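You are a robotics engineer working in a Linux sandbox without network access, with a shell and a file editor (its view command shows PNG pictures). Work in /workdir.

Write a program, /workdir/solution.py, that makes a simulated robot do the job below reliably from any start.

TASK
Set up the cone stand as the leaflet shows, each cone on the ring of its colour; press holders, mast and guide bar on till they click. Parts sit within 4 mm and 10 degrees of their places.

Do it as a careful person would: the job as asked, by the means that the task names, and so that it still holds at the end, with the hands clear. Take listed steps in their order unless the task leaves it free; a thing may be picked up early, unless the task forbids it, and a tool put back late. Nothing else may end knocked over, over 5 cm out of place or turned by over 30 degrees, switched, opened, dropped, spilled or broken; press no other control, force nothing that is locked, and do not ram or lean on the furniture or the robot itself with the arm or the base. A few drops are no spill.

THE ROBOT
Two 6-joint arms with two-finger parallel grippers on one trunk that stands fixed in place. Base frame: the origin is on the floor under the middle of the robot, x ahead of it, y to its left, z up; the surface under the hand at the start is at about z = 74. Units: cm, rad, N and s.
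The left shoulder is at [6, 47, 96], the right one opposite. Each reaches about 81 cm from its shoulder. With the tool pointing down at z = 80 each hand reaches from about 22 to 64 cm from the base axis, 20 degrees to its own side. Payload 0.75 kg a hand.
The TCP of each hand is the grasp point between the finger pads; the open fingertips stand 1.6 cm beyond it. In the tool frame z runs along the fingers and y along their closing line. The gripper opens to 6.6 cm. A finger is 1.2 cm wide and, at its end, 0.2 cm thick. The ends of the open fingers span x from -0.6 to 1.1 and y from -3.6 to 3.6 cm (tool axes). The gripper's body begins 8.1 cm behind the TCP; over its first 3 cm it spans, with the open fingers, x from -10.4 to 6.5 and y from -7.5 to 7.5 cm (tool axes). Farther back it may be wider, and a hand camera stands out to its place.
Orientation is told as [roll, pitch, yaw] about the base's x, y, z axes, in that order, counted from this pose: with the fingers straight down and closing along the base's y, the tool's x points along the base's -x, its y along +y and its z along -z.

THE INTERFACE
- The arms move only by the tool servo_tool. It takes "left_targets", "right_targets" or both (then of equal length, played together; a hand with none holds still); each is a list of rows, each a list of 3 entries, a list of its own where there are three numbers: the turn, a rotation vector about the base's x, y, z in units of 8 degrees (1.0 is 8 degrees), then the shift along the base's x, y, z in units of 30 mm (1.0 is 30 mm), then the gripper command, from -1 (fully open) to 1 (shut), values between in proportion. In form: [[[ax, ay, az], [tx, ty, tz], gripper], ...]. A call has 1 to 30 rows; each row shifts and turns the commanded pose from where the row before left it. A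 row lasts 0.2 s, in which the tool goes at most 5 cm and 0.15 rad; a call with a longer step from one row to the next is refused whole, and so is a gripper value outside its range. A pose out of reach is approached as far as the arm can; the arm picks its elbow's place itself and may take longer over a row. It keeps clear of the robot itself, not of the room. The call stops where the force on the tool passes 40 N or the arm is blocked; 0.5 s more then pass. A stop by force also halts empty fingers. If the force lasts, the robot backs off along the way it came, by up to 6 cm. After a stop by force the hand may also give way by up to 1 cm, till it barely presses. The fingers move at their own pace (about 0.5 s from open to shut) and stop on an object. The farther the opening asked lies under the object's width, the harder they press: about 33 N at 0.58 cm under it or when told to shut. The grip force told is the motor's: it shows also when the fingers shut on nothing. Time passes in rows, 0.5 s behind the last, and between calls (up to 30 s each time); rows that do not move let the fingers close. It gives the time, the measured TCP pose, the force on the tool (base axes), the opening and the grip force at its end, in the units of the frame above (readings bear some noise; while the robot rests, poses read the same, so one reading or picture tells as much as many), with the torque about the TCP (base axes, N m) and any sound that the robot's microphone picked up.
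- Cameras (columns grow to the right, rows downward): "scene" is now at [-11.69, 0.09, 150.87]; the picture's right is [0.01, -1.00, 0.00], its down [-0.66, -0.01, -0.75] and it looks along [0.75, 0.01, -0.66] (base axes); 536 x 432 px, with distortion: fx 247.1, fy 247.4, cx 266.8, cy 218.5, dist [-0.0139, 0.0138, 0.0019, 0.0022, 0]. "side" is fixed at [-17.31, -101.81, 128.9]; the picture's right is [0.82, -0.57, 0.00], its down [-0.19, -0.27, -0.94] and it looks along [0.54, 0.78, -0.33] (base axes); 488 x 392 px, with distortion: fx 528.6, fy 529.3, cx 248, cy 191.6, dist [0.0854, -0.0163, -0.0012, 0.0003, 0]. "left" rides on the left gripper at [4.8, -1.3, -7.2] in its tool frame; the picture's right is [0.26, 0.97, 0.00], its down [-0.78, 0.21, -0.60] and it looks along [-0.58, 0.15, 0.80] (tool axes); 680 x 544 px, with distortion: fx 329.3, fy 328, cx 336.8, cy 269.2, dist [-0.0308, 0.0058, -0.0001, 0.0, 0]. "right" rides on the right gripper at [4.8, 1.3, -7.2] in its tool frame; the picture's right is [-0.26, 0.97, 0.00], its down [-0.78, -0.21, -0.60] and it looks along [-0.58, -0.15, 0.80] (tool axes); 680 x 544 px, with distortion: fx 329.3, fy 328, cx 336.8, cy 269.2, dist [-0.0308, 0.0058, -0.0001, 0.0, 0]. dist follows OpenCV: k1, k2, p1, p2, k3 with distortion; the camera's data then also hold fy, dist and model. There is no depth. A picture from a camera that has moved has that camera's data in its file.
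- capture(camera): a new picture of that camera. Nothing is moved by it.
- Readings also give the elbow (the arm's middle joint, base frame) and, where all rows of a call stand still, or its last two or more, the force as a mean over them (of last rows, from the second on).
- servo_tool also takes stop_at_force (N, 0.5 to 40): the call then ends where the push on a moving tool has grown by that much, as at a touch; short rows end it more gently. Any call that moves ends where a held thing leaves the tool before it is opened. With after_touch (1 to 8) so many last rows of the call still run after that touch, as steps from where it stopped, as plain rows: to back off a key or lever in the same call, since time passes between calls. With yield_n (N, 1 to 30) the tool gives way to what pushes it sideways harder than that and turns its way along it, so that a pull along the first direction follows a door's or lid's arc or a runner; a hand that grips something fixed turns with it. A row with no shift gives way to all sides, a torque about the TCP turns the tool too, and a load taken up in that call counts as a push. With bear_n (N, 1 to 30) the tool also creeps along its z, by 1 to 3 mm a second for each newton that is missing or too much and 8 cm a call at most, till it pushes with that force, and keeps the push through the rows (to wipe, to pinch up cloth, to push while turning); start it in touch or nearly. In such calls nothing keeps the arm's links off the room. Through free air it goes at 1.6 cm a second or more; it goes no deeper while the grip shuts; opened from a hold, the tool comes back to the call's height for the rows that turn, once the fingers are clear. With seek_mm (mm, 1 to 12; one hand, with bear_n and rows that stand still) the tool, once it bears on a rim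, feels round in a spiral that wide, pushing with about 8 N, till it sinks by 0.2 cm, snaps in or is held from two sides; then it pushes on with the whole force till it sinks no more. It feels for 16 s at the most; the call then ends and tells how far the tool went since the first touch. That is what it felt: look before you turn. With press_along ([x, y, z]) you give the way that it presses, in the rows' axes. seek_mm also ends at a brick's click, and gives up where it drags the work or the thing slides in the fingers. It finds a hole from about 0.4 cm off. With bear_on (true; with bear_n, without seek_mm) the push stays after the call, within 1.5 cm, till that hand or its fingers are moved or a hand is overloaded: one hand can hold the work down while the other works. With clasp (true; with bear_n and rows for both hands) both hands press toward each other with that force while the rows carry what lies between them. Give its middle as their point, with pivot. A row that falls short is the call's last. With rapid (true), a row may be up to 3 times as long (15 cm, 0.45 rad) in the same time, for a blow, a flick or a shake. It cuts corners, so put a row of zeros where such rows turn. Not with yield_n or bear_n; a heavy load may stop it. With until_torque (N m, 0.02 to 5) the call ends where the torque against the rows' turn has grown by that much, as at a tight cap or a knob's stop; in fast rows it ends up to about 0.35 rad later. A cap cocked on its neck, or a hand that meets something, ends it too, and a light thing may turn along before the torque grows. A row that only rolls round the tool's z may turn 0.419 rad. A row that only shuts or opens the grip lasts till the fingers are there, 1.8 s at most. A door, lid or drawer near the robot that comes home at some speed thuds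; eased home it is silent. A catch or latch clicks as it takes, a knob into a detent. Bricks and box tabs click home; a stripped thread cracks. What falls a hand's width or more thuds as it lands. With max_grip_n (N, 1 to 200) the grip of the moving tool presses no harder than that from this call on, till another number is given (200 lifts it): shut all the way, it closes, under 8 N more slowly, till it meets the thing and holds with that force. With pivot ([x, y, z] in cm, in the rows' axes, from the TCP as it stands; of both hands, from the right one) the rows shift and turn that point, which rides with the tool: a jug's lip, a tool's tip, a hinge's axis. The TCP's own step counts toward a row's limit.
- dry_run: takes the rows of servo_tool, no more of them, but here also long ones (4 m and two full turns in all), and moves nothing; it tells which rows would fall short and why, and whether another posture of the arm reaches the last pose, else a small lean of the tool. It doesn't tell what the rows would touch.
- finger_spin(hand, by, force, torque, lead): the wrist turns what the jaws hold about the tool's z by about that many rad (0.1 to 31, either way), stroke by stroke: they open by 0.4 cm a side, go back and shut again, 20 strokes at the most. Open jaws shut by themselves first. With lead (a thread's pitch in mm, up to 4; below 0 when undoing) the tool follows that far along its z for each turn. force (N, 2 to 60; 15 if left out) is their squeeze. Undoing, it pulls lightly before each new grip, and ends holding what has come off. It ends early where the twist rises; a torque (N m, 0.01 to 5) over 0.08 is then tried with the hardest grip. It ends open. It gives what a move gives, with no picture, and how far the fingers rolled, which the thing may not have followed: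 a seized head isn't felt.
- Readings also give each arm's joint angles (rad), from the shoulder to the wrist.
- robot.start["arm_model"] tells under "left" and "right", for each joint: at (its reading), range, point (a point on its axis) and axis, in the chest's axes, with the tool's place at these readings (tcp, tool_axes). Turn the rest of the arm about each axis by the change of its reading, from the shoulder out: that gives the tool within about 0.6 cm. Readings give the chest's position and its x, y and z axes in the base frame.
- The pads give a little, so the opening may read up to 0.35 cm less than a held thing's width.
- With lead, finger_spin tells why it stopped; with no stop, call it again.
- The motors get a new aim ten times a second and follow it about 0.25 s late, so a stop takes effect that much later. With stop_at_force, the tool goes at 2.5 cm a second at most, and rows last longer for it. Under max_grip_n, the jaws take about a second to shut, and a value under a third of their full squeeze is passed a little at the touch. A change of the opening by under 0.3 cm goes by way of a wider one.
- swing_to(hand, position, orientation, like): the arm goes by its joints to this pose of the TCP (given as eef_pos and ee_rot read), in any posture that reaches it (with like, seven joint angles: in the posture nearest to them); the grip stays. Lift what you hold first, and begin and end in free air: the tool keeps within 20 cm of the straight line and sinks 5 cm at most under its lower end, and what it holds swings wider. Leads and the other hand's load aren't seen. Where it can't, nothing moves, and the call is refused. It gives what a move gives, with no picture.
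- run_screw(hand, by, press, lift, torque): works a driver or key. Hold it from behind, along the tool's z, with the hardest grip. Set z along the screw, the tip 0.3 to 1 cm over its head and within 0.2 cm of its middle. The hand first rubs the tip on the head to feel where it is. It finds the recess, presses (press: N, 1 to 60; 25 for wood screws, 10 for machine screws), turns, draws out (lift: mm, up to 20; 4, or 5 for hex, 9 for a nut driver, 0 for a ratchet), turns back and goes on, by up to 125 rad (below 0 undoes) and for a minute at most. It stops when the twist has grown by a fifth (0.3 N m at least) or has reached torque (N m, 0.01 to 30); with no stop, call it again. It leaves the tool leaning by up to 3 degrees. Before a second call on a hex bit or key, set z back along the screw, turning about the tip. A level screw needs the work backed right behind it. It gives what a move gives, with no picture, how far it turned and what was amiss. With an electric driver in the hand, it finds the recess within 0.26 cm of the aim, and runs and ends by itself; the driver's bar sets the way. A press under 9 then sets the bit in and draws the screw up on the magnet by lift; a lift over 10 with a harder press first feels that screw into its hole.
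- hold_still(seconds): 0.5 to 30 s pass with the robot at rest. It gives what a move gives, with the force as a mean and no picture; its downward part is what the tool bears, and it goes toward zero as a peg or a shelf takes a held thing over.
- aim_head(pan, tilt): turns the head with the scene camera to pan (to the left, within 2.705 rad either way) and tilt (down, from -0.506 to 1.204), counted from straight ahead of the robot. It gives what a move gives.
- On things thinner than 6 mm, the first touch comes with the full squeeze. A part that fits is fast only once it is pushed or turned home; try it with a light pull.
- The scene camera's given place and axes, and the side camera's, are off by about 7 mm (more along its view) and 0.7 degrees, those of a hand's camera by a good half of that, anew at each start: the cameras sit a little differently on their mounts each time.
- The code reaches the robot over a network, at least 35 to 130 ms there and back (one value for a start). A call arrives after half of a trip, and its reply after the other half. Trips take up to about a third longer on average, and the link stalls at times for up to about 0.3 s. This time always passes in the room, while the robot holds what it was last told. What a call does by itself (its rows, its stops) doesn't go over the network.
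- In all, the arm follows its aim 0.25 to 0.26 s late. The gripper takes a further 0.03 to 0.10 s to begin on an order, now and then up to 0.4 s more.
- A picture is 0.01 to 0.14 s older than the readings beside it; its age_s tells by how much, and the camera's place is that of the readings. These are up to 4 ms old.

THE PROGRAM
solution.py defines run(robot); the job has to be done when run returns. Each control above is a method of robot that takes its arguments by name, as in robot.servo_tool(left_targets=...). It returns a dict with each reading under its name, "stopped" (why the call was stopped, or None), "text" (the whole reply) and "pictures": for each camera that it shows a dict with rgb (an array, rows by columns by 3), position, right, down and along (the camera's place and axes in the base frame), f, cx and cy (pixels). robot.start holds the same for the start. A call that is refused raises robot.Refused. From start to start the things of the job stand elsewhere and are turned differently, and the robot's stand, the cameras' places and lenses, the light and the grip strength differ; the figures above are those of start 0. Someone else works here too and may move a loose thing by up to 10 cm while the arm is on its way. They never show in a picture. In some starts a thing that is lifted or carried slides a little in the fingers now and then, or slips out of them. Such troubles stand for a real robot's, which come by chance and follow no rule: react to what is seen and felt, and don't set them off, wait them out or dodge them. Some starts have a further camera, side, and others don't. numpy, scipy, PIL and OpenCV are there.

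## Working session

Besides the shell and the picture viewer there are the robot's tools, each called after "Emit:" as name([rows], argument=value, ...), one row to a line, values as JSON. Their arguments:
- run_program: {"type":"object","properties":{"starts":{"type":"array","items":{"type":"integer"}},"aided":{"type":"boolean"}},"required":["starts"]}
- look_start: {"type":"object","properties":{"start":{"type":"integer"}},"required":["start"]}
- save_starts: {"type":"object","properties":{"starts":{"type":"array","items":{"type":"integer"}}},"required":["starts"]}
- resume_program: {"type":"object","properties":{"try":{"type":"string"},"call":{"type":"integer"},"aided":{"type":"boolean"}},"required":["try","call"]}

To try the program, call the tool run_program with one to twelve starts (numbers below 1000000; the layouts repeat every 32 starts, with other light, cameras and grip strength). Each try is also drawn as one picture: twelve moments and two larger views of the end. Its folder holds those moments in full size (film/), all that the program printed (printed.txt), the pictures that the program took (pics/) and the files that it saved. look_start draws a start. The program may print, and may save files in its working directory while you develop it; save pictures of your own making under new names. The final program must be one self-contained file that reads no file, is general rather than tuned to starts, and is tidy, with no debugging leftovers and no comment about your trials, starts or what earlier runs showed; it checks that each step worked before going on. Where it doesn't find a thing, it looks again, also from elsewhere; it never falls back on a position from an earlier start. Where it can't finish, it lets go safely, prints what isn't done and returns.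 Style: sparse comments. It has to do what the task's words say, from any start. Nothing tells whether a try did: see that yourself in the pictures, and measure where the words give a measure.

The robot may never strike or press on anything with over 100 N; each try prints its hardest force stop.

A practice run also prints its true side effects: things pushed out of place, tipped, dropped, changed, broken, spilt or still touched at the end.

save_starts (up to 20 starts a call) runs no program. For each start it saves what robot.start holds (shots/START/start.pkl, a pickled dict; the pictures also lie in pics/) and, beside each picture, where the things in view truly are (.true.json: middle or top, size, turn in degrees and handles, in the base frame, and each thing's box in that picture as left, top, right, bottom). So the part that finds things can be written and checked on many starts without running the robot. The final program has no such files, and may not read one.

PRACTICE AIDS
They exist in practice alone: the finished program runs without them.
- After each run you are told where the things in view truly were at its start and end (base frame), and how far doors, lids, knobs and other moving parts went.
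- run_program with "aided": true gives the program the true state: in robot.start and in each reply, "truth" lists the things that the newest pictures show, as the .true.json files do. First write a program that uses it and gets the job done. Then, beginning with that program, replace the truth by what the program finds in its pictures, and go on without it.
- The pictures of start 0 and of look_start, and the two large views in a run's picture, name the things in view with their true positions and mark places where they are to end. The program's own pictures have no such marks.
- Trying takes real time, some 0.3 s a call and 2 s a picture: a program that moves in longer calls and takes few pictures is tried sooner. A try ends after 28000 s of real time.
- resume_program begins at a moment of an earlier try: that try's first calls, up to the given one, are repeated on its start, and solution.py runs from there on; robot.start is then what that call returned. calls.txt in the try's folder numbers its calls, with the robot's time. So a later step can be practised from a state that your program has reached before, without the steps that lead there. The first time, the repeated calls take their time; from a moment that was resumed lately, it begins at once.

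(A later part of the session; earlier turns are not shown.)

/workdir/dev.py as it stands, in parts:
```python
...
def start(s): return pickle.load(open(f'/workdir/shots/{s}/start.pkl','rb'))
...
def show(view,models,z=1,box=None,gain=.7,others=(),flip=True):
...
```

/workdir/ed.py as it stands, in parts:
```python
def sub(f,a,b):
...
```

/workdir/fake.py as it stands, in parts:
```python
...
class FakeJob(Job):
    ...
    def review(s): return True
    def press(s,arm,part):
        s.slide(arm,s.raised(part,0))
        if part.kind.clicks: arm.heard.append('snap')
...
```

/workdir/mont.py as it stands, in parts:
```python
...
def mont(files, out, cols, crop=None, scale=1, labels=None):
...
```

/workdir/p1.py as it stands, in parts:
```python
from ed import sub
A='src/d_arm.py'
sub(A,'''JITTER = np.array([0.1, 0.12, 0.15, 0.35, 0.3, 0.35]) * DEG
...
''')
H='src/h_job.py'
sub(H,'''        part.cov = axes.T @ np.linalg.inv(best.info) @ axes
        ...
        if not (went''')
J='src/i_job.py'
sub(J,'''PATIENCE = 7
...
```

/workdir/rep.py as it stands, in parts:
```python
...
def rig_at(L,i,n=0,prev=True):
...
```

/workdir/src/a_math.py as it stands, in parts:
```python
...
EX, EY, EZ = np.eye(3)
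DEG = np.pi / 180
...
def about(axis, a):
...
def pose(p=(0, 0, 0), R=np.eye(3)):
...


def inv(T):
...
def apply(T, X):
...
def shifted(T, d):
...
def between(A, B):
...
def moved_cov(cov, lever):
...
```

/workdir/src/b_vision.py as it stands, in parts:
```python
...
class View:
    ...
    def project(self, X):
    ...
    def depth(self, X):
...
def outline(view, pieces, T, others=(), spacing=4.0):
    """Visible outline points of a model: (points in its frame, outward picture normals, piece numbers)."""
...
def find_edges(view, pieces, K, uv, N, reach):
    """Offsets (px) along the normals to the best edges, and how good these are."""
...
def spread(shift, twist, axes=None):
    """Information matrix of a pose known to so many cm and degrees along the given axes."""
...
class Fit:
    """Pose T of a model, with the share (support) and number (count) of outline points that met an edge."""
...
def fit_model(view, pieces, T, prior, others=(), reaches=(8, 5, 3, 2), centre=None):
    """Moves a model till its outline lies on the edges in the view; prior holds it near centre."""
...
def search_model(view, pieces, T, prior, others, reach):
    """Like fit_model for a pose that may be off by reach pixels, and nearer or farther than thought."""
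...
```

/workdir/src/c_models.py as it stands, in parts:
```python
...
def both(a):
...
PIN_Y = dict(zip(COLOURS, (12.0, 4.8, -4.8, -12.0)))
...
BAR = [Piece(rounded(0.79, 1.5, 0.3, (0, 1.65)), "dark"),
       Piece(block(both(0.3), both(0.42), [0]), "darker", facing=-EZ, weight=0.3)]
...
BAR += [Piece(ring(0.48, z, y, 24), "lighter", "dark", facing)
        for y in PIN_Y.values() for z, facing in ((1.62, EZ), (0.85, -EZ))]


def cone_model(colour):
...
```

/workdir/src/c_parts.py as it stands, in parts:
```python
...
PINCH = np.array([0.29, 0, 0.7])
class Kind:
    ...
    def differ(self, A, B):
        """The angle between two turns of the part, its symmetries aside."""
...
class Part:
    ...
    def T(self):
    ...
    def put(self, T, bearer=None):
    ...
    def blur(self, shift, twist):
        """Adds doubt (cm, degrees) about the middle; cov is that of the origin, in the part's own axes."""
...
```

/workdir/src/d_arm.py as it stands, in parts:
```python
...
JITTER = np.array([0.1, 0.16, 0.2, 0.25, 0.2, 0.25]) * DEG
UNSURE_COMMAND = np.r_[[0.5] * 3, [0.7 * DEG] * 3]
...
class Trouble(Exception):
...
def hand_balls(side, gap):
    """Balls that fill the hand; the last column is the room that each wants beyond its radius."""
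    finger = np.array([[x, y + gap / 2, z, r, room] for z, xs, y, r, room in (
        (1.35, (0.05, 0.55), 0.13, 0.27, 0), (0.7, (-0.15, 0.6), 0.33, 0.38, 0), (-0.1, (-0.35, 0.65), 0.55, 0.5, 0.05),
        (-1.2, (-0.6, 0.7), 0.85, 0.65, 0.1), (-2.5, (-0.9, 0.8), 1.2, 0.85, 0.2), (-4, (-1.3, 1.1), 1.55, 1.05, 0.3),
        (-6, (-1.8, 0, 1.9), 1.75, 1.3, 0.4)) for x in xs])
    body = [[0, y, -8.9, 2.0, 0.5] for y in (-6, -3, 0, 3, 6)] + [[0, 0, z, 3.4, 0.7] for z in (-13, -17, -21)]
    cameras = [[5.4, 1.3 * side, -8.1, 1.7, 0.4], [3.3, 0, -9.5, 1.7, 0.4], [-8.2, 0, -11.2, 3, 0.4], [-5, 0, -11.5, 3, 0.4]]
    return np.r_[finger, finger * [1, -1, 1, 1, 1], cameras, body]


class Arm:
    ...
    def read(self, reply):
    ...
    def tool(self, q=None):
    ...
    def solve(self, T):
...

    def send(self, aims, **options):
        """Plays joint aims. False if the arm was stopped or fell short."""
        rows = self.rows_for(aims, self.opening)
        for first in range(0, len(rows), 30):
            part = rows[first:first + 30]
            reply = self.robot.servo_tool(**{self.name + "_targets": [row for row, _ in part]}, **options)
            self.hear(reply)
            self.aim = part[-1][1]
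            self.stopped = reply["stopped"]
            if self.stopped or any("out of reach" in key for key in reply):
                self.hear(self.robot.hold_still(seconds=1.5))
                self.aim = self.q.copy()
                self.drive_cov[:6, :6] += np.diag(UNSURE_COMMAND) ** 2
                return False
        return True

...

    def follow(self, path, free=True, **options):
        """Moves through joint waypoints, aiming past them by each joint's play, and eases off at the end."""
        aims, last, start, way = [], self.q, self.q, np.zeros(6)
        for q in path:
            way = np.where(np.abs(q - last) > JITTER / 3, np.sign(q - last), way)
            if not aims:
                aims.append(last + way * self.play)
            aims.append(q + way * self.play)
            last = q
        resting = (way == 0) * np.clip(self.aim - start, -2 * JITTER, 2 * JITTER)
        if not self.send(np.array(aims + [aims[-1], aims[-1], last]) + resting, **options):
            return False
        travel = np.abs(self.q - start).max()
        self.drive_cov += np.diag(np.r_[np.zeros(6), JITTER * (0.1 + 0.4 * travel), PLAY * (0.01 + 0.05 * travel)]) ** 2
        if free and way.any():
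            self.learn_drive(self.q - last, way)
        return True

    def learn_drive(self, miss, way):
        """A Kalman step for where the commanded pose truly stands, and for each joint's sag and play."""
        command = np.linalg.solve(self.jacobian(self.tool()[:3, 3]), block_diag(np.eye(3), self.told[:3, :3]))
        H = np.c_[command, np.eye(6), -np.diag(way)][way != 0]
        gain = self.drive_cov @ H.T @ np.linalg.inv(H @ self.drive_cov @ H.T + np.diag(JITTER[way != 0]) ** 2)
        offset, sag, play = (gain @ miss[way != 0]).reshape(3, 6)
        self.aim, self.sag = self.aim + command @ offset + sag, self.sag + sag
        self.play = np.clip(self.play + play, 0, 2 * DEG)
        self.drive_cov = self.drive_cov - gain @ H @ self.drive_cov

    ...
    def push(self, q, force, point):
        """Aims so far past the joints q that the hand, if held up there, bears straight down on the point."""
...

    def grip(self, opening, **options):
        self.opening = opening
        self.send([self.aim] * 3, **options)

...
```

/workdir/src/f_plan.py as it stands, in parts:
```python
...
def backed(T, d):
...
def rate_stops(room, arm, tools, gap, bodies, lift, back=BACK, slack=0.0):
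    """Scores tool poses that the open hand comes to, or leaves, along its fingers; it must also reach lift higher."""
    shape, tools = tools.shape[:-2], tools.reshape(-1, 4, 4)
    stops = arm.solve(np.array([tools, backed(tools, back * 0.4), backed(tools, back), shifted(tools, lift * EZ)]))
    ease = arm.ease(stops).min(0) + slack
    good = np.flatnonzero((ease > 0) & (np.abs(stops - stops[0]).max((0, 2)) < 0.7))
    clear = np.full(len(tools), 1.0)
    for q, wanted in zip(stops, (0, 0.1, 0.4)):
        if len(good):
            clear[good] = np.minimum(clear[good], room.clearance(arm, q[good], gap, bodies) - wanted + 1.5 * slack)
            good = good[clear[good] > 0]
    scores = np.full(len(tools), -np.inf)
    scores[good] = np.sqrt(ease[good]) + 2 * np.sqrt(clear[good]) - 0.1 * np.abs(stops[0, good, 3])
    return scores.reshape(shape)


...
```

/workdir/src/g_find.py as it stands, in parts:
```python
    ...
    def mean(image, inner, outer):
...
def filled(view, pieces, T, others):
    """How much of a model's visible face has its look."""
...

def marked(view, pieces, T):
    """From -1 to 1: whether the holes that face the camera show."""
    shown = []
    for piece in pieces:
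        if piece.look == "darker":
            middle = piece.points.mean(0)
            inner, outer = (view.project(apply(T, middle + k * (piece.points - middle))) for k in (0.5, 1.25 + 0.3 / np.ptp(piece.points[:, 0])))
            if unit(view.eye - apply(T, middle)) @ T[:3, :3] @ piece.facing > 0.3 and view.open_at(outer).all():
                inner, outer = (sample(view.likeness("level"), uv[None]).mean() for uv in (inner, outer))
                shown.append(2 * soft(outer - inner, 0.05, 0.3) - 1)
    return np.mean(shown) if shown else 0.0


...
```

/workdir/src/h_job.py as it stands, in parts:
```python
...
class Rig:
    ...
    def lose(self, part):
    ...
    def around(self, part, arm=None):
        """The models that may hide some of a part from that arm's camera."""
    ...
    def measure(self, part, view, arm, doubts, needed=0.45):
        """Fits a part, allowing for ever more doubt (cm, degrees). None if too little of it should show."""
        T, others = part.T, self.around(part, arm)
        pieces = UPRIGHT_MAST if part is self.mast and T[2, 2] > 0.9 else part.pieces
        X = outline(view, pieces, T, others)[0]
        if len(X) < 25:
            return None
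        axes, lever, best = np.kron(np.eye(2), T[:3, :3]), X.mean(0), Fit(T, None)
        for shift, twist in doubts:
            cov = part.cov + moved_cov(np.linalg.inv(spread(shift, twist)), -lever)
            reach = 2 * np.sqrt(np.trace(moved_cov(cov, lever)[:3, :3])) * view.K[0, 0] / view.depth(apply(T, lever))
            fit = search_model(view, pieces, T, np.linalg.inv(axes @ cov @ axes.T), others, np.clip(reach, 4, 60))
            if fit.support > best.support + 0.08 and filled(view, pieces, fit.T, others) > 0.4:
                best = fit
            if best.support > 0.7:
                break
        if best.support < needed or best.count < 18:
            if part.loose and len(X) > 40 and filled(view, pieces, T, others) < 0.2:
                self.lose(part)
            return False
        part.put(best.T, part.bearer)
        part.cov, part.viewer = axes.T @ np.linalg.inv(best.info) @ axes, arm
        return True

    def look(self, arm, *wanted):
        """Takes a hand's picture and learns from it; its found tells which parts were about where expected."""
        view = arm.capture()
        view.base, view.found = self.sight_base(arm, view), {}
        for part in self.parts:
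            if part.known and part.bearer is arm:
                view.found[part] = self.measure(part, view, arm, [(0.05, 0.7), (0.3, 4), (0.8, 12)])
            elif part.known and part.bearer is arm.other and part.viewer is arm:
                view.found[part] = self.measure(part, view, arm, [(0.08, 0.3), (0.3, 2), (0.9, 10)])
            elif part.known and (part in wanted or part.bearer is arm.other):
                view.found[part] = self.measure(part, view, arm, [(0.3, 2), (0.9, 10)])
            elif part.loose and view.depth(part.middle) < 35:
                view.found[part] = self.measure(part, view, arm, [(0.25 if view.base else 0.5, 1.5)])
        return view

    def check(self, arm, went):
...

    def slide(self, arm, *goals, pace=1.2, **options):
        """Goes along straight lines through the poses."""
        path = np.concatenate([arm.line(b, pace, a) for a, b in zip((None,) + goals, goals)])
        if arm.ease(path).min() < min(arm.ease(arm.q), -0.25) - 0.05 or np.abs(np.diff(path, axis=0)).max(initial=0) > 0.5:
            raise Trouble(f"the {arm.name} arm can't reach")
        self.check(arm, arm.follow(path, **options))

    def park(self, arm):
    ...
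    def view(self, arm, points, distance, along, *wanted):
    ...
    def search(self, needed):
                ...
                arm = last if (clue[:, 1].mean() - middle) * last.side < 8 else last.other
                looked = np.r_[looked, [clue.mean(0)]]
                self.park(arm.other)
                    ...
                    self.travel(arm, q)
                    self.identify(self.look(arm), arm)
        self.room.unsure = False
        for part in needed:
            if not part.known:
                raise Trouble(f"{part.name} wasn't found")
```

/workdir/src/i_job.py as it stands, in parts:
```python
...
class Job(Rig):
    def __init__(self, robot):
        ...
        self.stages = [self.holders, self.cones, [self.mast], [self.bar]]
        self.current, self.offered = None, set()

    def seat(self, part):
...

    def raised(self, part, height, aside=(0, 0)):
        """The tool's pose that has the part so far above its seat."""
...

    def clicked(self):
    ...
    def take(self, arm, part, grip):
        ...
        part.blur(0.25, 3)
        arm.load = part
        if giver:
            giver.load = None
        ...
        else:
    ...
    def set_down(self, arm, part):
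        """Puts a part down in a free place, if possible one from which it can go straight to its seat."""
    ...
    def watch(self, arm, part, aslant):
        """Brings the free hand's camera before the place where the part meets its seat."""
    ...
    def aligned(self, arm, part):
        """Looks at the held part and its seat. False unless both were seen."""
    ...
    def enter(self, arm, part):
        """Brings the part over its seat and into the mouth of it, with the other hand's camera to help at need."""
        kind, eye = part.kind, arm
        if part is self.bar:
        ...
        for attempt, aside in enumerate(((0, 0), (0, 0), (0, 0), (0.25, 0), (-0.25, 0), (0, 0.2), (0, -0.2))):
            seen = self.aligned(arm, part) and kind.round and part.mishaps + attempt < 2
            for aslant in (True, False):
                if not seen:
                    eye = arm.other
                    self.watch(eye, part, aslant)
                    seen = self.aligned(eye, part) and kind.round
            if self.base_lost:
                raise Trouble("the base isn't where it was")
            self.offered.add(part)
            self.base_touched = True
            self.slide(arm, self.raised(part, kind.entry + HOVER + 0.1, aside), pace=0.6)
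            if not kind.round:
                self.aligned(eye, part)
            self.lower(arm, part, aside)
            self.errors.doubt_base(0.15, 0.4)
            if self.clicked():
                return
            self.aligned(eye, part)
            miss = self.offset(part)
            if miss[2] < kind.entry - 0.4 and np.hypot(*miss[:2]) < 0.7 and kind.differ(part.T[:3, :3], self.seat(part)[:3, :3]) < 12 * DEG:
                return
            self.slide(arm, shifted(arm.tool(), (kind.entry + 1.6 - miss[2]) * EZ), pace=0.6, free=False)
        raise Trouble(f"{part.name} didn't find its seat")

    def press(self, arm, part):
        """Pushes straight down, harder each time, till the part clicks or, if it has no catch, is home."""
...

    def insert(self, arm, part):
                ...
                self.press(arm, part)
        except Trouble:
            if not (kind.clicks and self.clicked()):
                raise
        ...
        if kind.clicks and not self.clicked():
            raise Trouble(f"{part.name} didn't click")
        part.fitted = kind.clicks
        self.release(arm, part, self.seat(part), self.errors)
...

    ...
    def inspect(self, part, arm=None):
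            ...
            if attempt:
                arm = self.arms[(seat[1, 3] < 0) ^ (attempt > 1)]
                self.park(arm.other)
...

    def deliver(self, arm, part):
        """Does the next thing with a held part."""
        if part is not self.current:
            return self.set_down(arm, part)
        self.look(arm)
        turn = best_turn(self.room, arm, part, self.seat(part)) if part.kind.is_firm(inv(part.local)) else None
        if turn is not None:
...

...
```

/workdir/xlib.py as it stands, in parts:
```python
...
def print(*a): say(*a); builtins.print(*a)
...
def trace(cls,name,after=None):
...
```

```bash
cd /workdir && cat > f1.py <<'EOF'
from rep import *
FLIP=pose([0,0,2.44],about(1,np.pi))
for run,wrong in (('022_start15',1),('022_start29',0),('022_start4',0),('021_start0',0),('021_start14',0)):
    L=log(run)
    for i,l in enumerate(L):
        if l['tool'] is None or l['parts'][9] is None or (wrong and i>25): continue
        j,arm,v=rig_at(L,i,0,False); p=j.bar; others=j.around(p,arm); T=p.T@FLIP if wrong else p.T
        if len(outline(v,BAR,T,others)[0])<60: continue
        out=[]
        for S in (T,T@FLIP):
            cov=moved_cov(np.linalg.inv(spread(.3,4)),-S[:3,:3]@[0,0,1.2])
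            f=fit_model(v,BAR,S,np.linalg.inv(cov),others,(7,4,2,2)); 
            X,N,K=outline(v,BAR,f.T,others); off,q=find_edges(v,BAR,K,v.project(apply(f.T,X)),N,2); ok=(q>.15)&(np.abs(off)<1.2)
            out.append((f.support,f.count,ok[K==0].sum(),(K==0).sum(),ok[K==1].sum(),(K==1).sum()))
        a,b=out
        print(run[4:],i,f'd{v.depth(p.middle):.0f} true {a[0]:.2f} n{a[1]} hub {a[2]}/{a[3]} hole {a[4]}/{a[5]} | flip {b[0]:.2f} n{b[1]} hub {b[2]}/{b[3]} hole {b[4]}/{b[5]}', '  <<<' if b[0]>a[0] else '')
EOF
python3 f1.py 2>&1 | tail -70 | cut -c1-140
```

```text
start15 9 d13 true 0.57 n74 hub 22/41 hole 0/0 | flip 0.38 n58 hub 18/50 hole 0/19 
start15 10 d8 true 0.63 n86 hub 0/0 hole 0/0 | flip 0.63 n85 hub 0/1 hole 0/0 
start15 16 d15 true 0.90 n202 hub 20/34 hole 0/0 | flip 0.85 n204 hub 24/36 hole 0/16 
start15 17 d10 true 0.87 n223 hub 20/20 hole 0/0 | flip 0.80 n217 hub 5/19 hole 0/23 
start15 18 d10 true 0.83 n212 hub 20/20 hole 0/0 | flip 0.68 n187 hub 5/19 hole 0/23 
start15 19 d17 true 0.73 n145 hub 21/34 hole 2/11 | flip 0.64 n121 hub 5/18 hole 0/0 
start15 20 d11 true 0.72 n210 hub 28/51 hole 0/18 | flip 0.74 n201 hub 17/42 hole 0/0   <<<
start15 21 d11 true 0.64 n186 hub 34/49 hole 2/17 | flip 0.67 n182 hub 22/40 hole 0/0   <<<
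start15 22 d15 true 0.84 n158 hub 33/33 hole 1/11 | flip 0.79 n139 hub 8/33 hole 0/0 
start15 23 d15 true 0.70 n125 hub 27/43 hole 3/11 | flip 0.73 n122 hub 16/42 hole 0/0   <<<
start15 24 d16 true 0.70 n120 hub 26/40 hole 5/10 | flip 0.60 n101 hub 2/40 hole 0/0 
start15 25 d17 true 0.73 n123 hub 27/39 hole 0/10 | flip 0.68 n110 hub 6/38 hole 0/0 
start29 9 d17 true 0.64 n124 hub 26/38 hole 2/14 | flip 0.59 n105 hub 10/35 hole 0/0 
start29 10 d16 true 0.58 n116 hub 42/42 hole 9/15 | flip 0.42 n78 hub 2/38 hole 0/0 
start29 21 d15 true 0.96 n196 hub 38/38 hole 5/14 | flip 0.91 n171 hub 23/35 hole 0/0 
start29 22 d9 true 0.88 n199 hub 18/23 hole 4/20 | flip 0.92 n192 hub 14/22 hole 0/0   <<<
start29 23 d9 true 0.83 n187 hub 16/21 hole 2/21 | flip 0.90 n188 hub 13/21 hole 0/0   <<<
start29 24 d16 true 0.76 n177 hub 17/21 hole 0/0 | flip 0.65 n160 hub 14/38 hole 0/13 
start29 25 d11 true 0.91 n247 hub 44/47 hole 0/0 | flip 0.79 n233 hub 21/54 hole 0/22 
start29 26 d11 true 0.94 n254 hub 37/47 hole 0/0 | flip 0.79 n233 hub 24/53 hole 0/22 
start29 27 d15 true 0.94 n144 hub 34/34 hole 0/0 | flip 0.65 n109 hub 5/36 hole 0/11 
start29 28 d15 true 0.84 n229 hub 30/42 hole 0/0 | flip 0.67 n191 hub 2/43 hole 0/11 
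start29 29 d16 true 0.86 n225 hub 32/40 hole 0/0 | flip 0.67 n180 hub 2/41 hole 0/10 
start29 30 d17 true 0.91 n204 hub 35/37 hole 0/0 | flip 0.68 n160 hub 2/37 hole 0/10 
start4 14 d31 true 0.64 n48 hub 2/8 hole 0/0 | flip 0.58 n42 hub 0/4 hole 0/0 
start4 15 d39 true 0.71 n60 hub 12/14 hole 0/0 | flip 0.51 n47 hub 2/15 hole 0/8 
start4 20 d25 true 0.51 n53 hub 10/12 hole 0/0 | flip 0.49 n50 hub 6/12 hole 1/8 
start4 23 d16 true 0.88 n166 hub 21/35 hole 0/0 | flip 0.78 n149 hub 1/33 hole 0/0 
start4 24 d16 true 0.93 n140 hub 43/43 hole 0/0 | flip 0.69 n104 hub 4/44 hole 0/0 
start4 25 d16 true 0.88 n139 hub 27/41 hole 0/0 | flip 0.73 n115 hub 3/41 hole 0/0 
start0 8 d31 true 0.75 n101 hub 17/17 hole 0/0 | flip 0.62 n88 hub 4/17 hole 0/8 
start0 11 d14 true 0.69 n105 hub 41/45 hole 0/0 | flip 0.40 n69 hub 1/48 hole 6/19 
start0 12 d11 true 0.68 n117 hub 45/54 hole 0/0 | flip 0.37 n72 hub 0/60 hole 0/23 
start0 16 d14 true 0.96 n250 hub 37/37 hole 0/0 | flip 0.87 n246 hub 34/41 hole 0/18 
start0 17 d9 true 0.97 n204 hub 12/12 hole 0/0 | flip 0.82 n190 hub 1/18 hole 0/22 
start0 18 d9 true 0.92 n193 hub 11/12 hole 0/0 | flip 0.82 n186 hub 2/16 hole 0/19 
start0 19 d14 true 0.86 n159 hub 26/33 hole 0/0 | flip 0.77 n124 hub 5/15 hole 0/0 
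start0 20 d8 true 0.73 n143 hub 76/90 hole 0/0 | flip 0.49 n97 hub 10/91 hole 0/0 
start0 21 d8 true 0.80 n152 hub 90/90 hole 0/0 | flip 0.47 n89 hub 2/92 hole 0/0 
start0 22 d15 true 0.90 n213 hub 36/36 hole 0/0 | flip 0.68 n171 hub 5/39 hole 0/12 
start0 23 d16 true 0.93 n199 hub 34/34 hole 0/0 | flip 0.71 n164 hub 4/36 hole 0/12 
start14 8 d15 true 0.95 n178 hub 36/39 hole 0/0 | flip 0.69 n142 hub 1/42 hole 0/16 
start14 9 d13 true 0.93 n200 hub 41/45 hole 0/0 | flip 0.70 n164 hub 2/50 hole 1/18 
start14 10 d20 true 0.99 n250 hub 25/25 hole 0/0 | flip 0.89 n237 hub 12/26 hole 0/13 
start14 11 d28 true 0.93 n157 hub 18/18 hole 0/0 | flip 0.88 n158 hub 17/19 hole 0/8 
start14 12 d22 true 0.92 n191 hub 21/22 hole 0/0 | flip 0.87 n189 hub 18/20 hole 0/10 
start14 14 d9 true 0.95 n108 hub 0/0 hole 0/0 | flip 0.94 n106 hub 0/0 hole 0/0 
start14 15 d9 true 0.98 n118 hub 0/0 hole 0/0 | flip 0.97 n120 hub 0/0 hole 0/0 
start14 16 d10 true 0.98 n119 hub 0/0 hole 0/0 | flip 0.94 n114 hub 0/0 hole 0/0 
start14 17 d10 true 0.98 n120 hub 0/0 hole 0/0 | flip 0.94 n114 hub 0/0 hole 0/0 
start14 18 d10 true 0.98 n118 hub 0/0 hole 0/0 | flip 0.95 n115 hub 0/0 hole 0/0 
start14 19 d10 true 0.99 n118 hub 0/0 hole 0/0 | flip 0.93 n113 hub 0/0 hole 0/0 
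start14 20 d10 true 0.97 n116 hub 0/0 hole 0/0 | flip 0.97 n114 hub 0/0 hole 0/0 
start14 21 d10 true 0.98 n117 hub 0/0 hole 0/0 | flip 0.96 n113 hub 0/0 hole 0/0 
start14 22 d10 true 0.99 n116 hub 0/0 hole 0/0 | flip 0.95 n111 hub 0/0 hole 0/0 
start14 23 d10 true 0.99 n117 hub 0/0 hole 0/0 | flip 0.93 n110 hub 0/0 hole 0/0 
start14 24 d10 true 0.97 n116 hub 0/0 hole 0/0 | flip 0.96 n112 hub 0/0 hole 0/0 
start14 25 d10 true 0.97 n114 hub 0/0 hole 0/0 | flip 0.98 n115 hub 0/0 hole 0/0   <<<
start14 26 d10 true 0.98 n114 hub 0/0 hole 0/0 | flip 0.97 n111 hub 0/0 hole 0/0 
start14 27 d10 true 0.97 n111 hub 0/0 hole 0/0 | flip 0.97 n113 hub 0/0 hole 0/0   <<<
start14 28 d22 true 0.97 n185 hub 23/23 hole 0/0 | flip 0.90 n178 hub 18/24 hole 0/8 
start14 29 d17 true 0.95 n140 hub 8/8 hole 0/0 | flip 0.85 n136 hub 3/13 hole 0/9 
start14 30 d17 true 0.93 n145 hub 8/8 hole 0/0 | flip 0.80 n128 hub 3/13 hole 0/9 
start14 31 d17 true 0.95 n178 hub 28/30 hole 0/0 | flip 0.80 n160 hub 17/34 hole 0/11 
start14 32 d12 true 0.81 n228 hub 32/41 hole 0/0 | flip 0.72 n215 hub 26/49 hole 0/17 
start14 33 d12 true 0.79 n222 hub 41/41 hole 0/0 | flip 0.66 n199 hub 25/49 hole 0/17 
start14 34 d16 true 0.85 n204 hub 35/40 hole 0/0 | flip 0.63 n160 hub 4/41 hole 0/11 
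start14 35 d16 true 0.92 n167 hub 37/37 hole 0/0 | flip 0.66 n130 hub 1/38 hole 0/11 
```

```bash
cd /workdir && cat > f2.py <<'EOF'
from rep import *
FLIP=pose([0,0,2.44],about(1,np.pi)); ims=[]
for run,wrong,idx in (('022_start15',1,(21,23)),('022_start4',0,(20,22))):
    L=log(run)
    for i in idx:
        l=L[i]; j,arm,v=rig_at(L,i,0,False); p=j.bar; others=j.around(p,arm); S=p.T@FLIP if wrong else p.T
        cov=moved_cov(np.linalg.inv(spread(.3,4)),-S[:3,:3]@[0,0,1.2])
        f=fit_model(v,BAR,S,np.linalg.inv(cov),others,(7,4,2,2)); ims.append(show(v,[(BAR,f.T)],1.4,None,.55,others))
mont(ims,'v/a.png',2)
EOF
python3 f2.py 2>&1 | tail -7 | cut -c1-140
```

```text
(no output)
```

View /workdir/v/a.png

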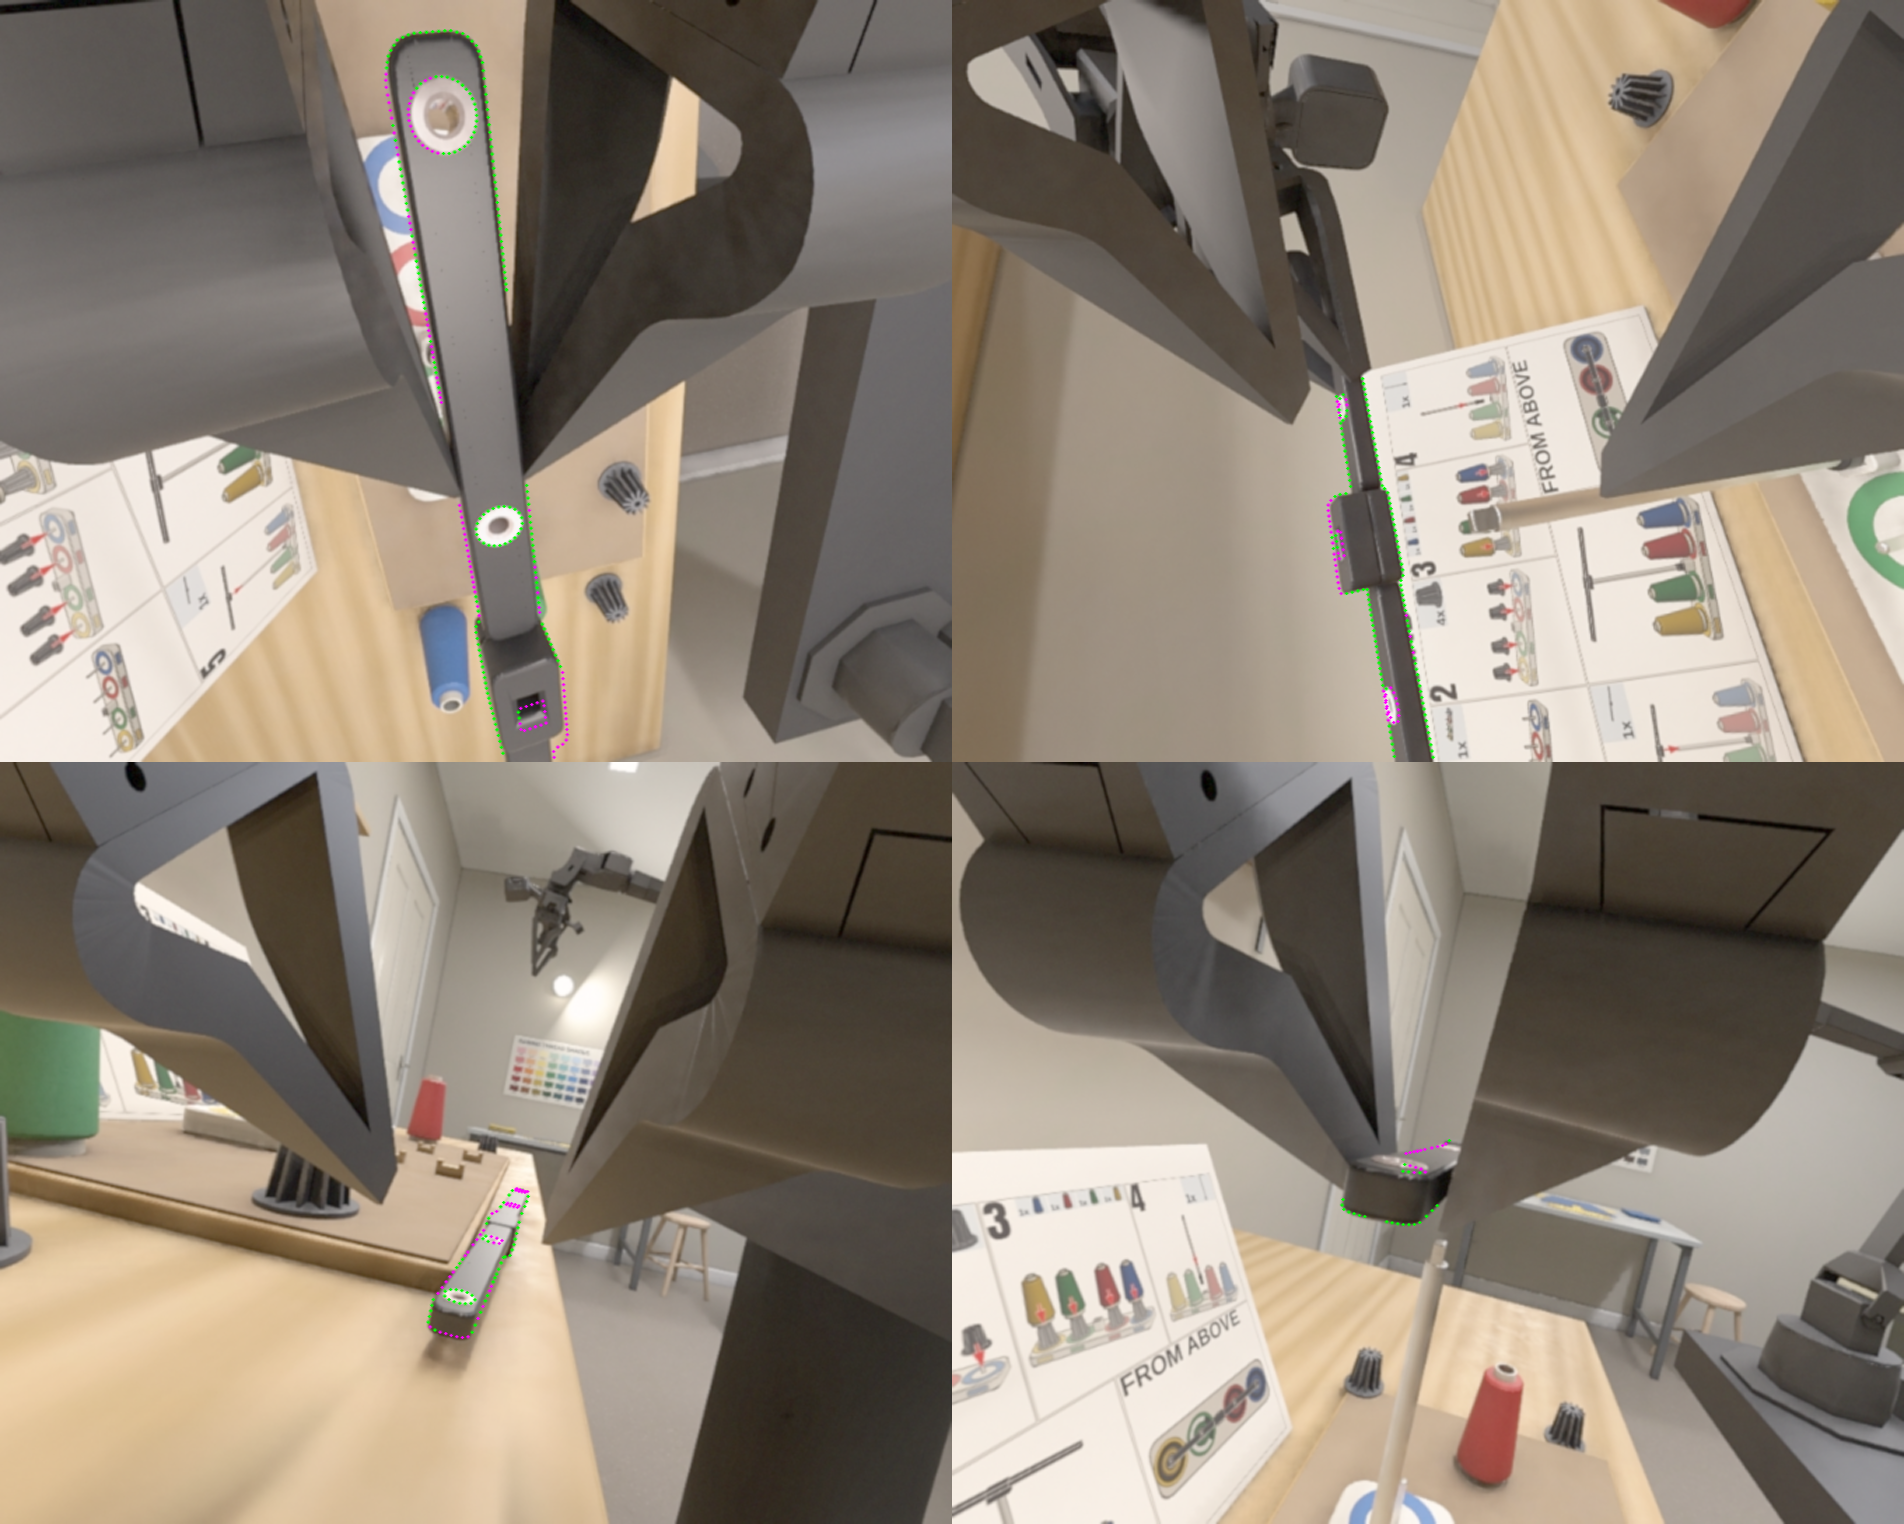

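```bash
cd /workdir && cat > p3.py <<'EOF'
from ed import sub
A='src/d_arm.py'
sub(A,'''    body = [[0, y, -8.9, 2.0, 0.5] for y in (-6, -3, 0, 3, 6)] + [[0, 0, z, 3.4, 0.7] for z in (-13, -17, -21)]
    cameras = [[5.4, 1.3 * side, -8.1, 1.7, 0.4], [3.3, 0, -9.5, 1.7, 0.4], [-8.2, 0, -11.2, 3, 0.4], [-5, 0, -11.5, 3, 0.4]]
''','''    body = [[x, y, -8.9, 1.8, 0.8] for x in both(1.4) for y in (-6.2, -3.2, 3.2, 6.2)] + [[0, 0, z, 3.4, 0.9] for z in (-10, -13, -17, -21)]
    cameras = [[5.4, 1.3 * side, -8.1, 1.7, 0.6], [3.3, 0, -9.5, 1.7, 0.6], [-8.2, 0, -11.2, 3, 0.6], [-5, 0, -11, 3.3, 0.8]]
''')
sub(A,'''        gain = self.drive_cov @ H.T @ np.linalg.inv(H @ self.drive_cov @ H.T + np.diag(JITTER[way != 0]) ** 2)
        offset, sag, play = (gain @ miss[way != 0]).reshape(3, 6)
''','''        miss, weight = miss[way != 0], np.linalg.inv(H @ self.drive_cov @ H.T + np.diag(JITTER[way != 0]) ** 2)
        if miss @ weight @ miss > 60:
            self.drive_cov[:6, :6] += np.diag(UNSURE_COMMAND) ** 2
            return
        gain = self.drive_cov @ H.T @ weight
        offset, sag, play = (gain @ miss).reshape(3, 6)
''')
F='src/f_plan.py'
sub(F,'''    stops = arm.solve(np.array([tools, backed(tools, back * 0.4), backed(tools, back), shifted(tools, lift * EZ)]))
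''','''    stops = arm.solve(np.array([backed(tools, k * back) for k in (0, 0.3, 0.65, 1)] + [shifted(tools, lift * EZ)]))
''')
sub(F,'zip(stops, (0, 0.1, 0.4))','zip(stops, (0, 0.1, 0.25, 0.4))')
G='src/g_find.py'
sub(G,'''def marked(view''','''def hub_shown(view, T, others):
    """How much of the outline of the bar's hub meets an edge; it tells which side is up."""
    X, N, K = outline(view, BAR, T, others)
    if np.sum(K == 0) < 15:
        return np.nan
    offset, quality = find_edges(view, BAR, K, view.project(apply(T, X)), N, 2)
    return np.mean(((quality > 0.15) & (np.abs(offset) < 1.2))[K == 0])


def marked(view''')
sub('src/c_models.py','''        for y in PIN_Y.values() for z, facing in ((1.62, EZ), (0.85, -EZ))]
''','''        for y in PIN_Y.values() for z, facing in ((1.62, EZ), (0.85, -EZ))]
UPSIDE_DOWN = pose([0, 0, 2.44], about(1, np.pi))
''')
H='src/h_job.py'
s=open(H).read(); a=s.index('        axes, lever, best = np.kron'); b=s.index('    def look(')
s=s[:a]+'''        lever, best = X.mean(0), Fit(T, None)

        def refit(start, shift, twist):
            axes, cov = np.kron(np.eye(2), start[:3, :3]), part.cov + moved_cov(np.linalg.inv(spread(shift, twist)), -lever)
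            reach = 2 * np.sqrt(np.trace(moved_cov(cov, lever)[:3, :3])) * view.K[0, 0] / view.depth(apply(T, lever))
            fit = search_model(view, pieces, start, np.linalg.inv(axes @ cov @ axes.T), others, np.clip(reach, 4, 60))
            return fit if fit.count >= 18 and filled(view, pieces, fit.T, others) > 0.4 else Fit(start, None)

        for shift, twist in doubts:
            fit = refit(T, shift, twist)
            best = fit if fit.support > best.support + 0.08 else best
            if best.support > 0.7:
                break
        if best.support < needed and part.bearer in self.arms:
            pinch = part.bearer.tool() @ pose(PINCH)
            swung = [refit(pinch @ pose(R=about(1, a * DEG)) @ inv(pinch) @ T, 0.6, 7) for a in (18, -18, 36, -36)]
            best = max([best] + [fit for fit in swung if fit.support > 0.65], key=lambda fit: fit.support)
        if best.support < needed:
            if part.loose and len(X) > 40 and filled(view, pieces, T, others) < 0.2:
                self.lose(part)
            return False
        if part is self.bar and hub_shown(view, best.T, others) < 0.8:
            fit = refit(best.T @ UPSIDE_DOWN, 0.3, 8)
            if hub_shown(view, fit.T, others) > hub_shown(view, best.T, others) + 0.2 and fit.support > best.support - 0.05:
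                best = fit
        axes = np.kron(np.eye(2), best.T[:3, :3])
        part.put(best.T, part.bearer)
        part.cov, part.viewer = axes.T @ np.linalg.inv(best.info) @ axes, arm
        return True

'''+s[b:]
open(H,'w').write(s)
sub(H,'''    def slide(self, arm, *goals, pace=1.2, **options):
''','''    def slide(self, arm, *goals, pace=1.2, free=True):
''')
sub(H,'''        self.check(arm, arm.follow(path, **options))
''','''        self.check(arm, arm.follow(path, free))
        if free and np.linalg.norm(between(arm.tool(), goals[-1])[:3]) > 1.8:
            raise Trouble(f"the {arm.name} hand was held up")
''')
sub(A,'def follow(self, path, free=True, **options):','def follow(self, path, free=True):')
sub(A,'+ resting, **options):','+ resting):')
sub(A,'def send(self, aims, **options):','def send(self, aims):')
sub(A,'''for row, _ in part]}, **options)''','''for row, _ in part]})''')
sub(A,'''    def grip(self, opening, **options):
        self.opening = opening
        self.send([self.aim] * 3, **options)''','''    def grip(self, opening):
        self.opening = opening
        self.send([self.aim] * 3)''')
J='src/i_job.py'
sub(J,'''        self.current, self.offered = None, set()
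''','''        self.current, self.offered, self.offers = None, set(), 0
''')
sub(J,'''        arm.load = part
        if giver:''','''        arm.load, self.offers = part, 0
        if giver:''')
sub(J,'''        """Brings the part over its seat and into the mouth of it, with the other hand's camera to help at need."""
''','''        """Brings the part over its seat and into the mouth of it. Gives the arm whose camera watches."""
''')
sub(J,'''            seen = self.aligned(arm, part) and kind.round and part.mishaps + attempt < 2
            for aslant in (True, False):
                if not seen:
                    eye = arm.other
                    self.watch(eye, part, aslant)
                    seen = self.aligned(eye, part) and kind.round
            if self.base_lost:
                raise Trouble("the base isn't where it was")
''','''            seen = self.aligned(arm, part) and kind.round and part.mishaps + attempt < 2
            for aslant in (True, False):
                if not (seen and kind.round):
                    eye = arm.other
                    self.watch(eye, part, aslant)
                    seen = self.aligned(eye, part) or seen
            if self.base_lost:
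                raise Trouble("the base isn't where it was")
            if not seen and part.mishaps < 2:
                raise Trouble(f"{part.name} wasn't seen over its seat")
            if self.askew(part) > 20 * DEG:
                raise Trouble(f"{part.name} has turned in the hand")
''')
sub(J,'''            if self.clicked():
                return
            self.aligned(eye, part)
            miss = self.offset(part)
            if miss[2] < kind.entry - 0.4 and np.hypot(*miss[:2]) < 0.7 and kind.differ(part.T[:3, :3], self.seat(part)[:3, :3]) < 12 * DEG:
                return
''','''            if self.clicked():
                return eye
            self.aligned(eye, part)
            miss = self.offset(part)
            if miss[2] < kind.entry - 0.4 and np.hypot(*miss[:2]) < 0.7 and self.askew(part) < 12 * DEG:
                return eye
''')
sub(J,'''    def raised(self''','''    def askew(self, part):
        R, seat = part.T[:3, :3], self.seat(part)[:3, :3]
        return part.kind.differ(R, seat)

    def raised(self'''.replace('''        R, seat = part.T[:3, :3], self.seat(part)[:3, :3]
        return part.kind.differ(R, seat)
''','''        return part.kind.differ(part.T[:3, :3], self.seat(part)[:3, :3])
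'''))
s=open(J).read(); a=s.index('    def press('); b=s.index('        except Trouble:\n            if not (kind.clicks')
s=s[:a]+'''    def press(self, arm, part, eye):
        """Pushes straight down, harder each time, till the part clicks or, if it has no catch, is home."""
        kind = part.kind
        aside = lambda: self.offset(part)[:2] * (not kind.round)
        self.slide(arm, self.raised(part, min(0.3 * kind.clicks, self.offset(part)[2]), aside()), pace=0.45, free=False)
        for force in (4, 8, 13, 19, 26) if kind.clicks else (3, 7):
            if self.clicked() or (not kind.clicks and self.offset(part)[2] < 0.15):
                return
            if force > 10:
                arm.send([arm.q] * 2)
                self.aligned(eye, part)
            if self.offset(part)[2] < -0.7 or self.askew(part) > 12 * DEG:
                return
            self.check(arm, arm.push(arm.solve(self.raised(part, 0, aside())), force, part.T[:3, 3]))

    def insert(self, arm, part):
        kind = part.kind
        self.park(arm.other)
        arm.heard.clear()
        try:
            eye = self.enter(arm, part)
            if not self.clicked():
                self.press(arm, part, eye)
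'''+s[b:]
open(J,'w').write(s)
sub(J,'''            raise Trouble(f"{part.name} didn't click")
''','''            part.blur(0.5, 4)
            raise Trouble(f"{part.name} didn't click")
''')
sub(J,'self.arms[(seat[1, 3] < 0) ^ (attempt > 1)]','self.right if (seat[1, 3] < 0) == (attempt == 1) else self.left')
sub(J,'''        if part is not self.current:
            return self.set_down(arm, part)
        self.look(arm)
''','''        self.look(arm)
        self.offers += 1
        if part is not self.current or self.offers > 3:
            return self.set_down(arm, part)
''')
sub('fake.py','''    def press(s,arm,part):''','''    def press(s,arm,part,eye):''')
EOF
python3 p3.py && grep -n "def withdraw" -A16 src/i_job.py && grep -n "\[-12:\]\|-12:\|-7 if" src/*.py
```

```text
350:    def withdraw(self, arm):
351-        """Gets a hand out of a tight place after a step has failed."""
352-        if arm.load and arm.gap < 0.25:
353-            self.lose(arm.load)
354-        part, T = arm.load, arm.tool()
355-        grip, shell = (inv(part.local), part.kind.shell) if part else (None, None)
356-        if self.room.clearance(arm, arm.q[None], arm.gap, self.room.bodies([part]), grip, shell)[0] > 1:
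357-            return
358-        if not part and arm.gap < 3:
359-            arm.grip(3)
360-        for way in [backed(T, 6)] * (part is None) + [shifted(T, 6 * EZ), shifted(T, 4 * EZ)]:
361-            if arm.ease(arm.solve(way)) > -0.25:
362-                arm.follow(arm.line(way, 0.8), free=False)
363-                return
364-
365-    def review(self):
366-        """Checks that the cones are still on; their place is all that holds them."""
src/f_plan.py:103:        arms = apart(*(a[:, -12:] if a.ndim > 1 else a[-12:] for a in taker.balls(stops, kind.wide)), *there)
src/h_job.py:47:            for centre, radius in list(zip(*self.room.standing(a)))[-7 if a is arm else 0:]:
```

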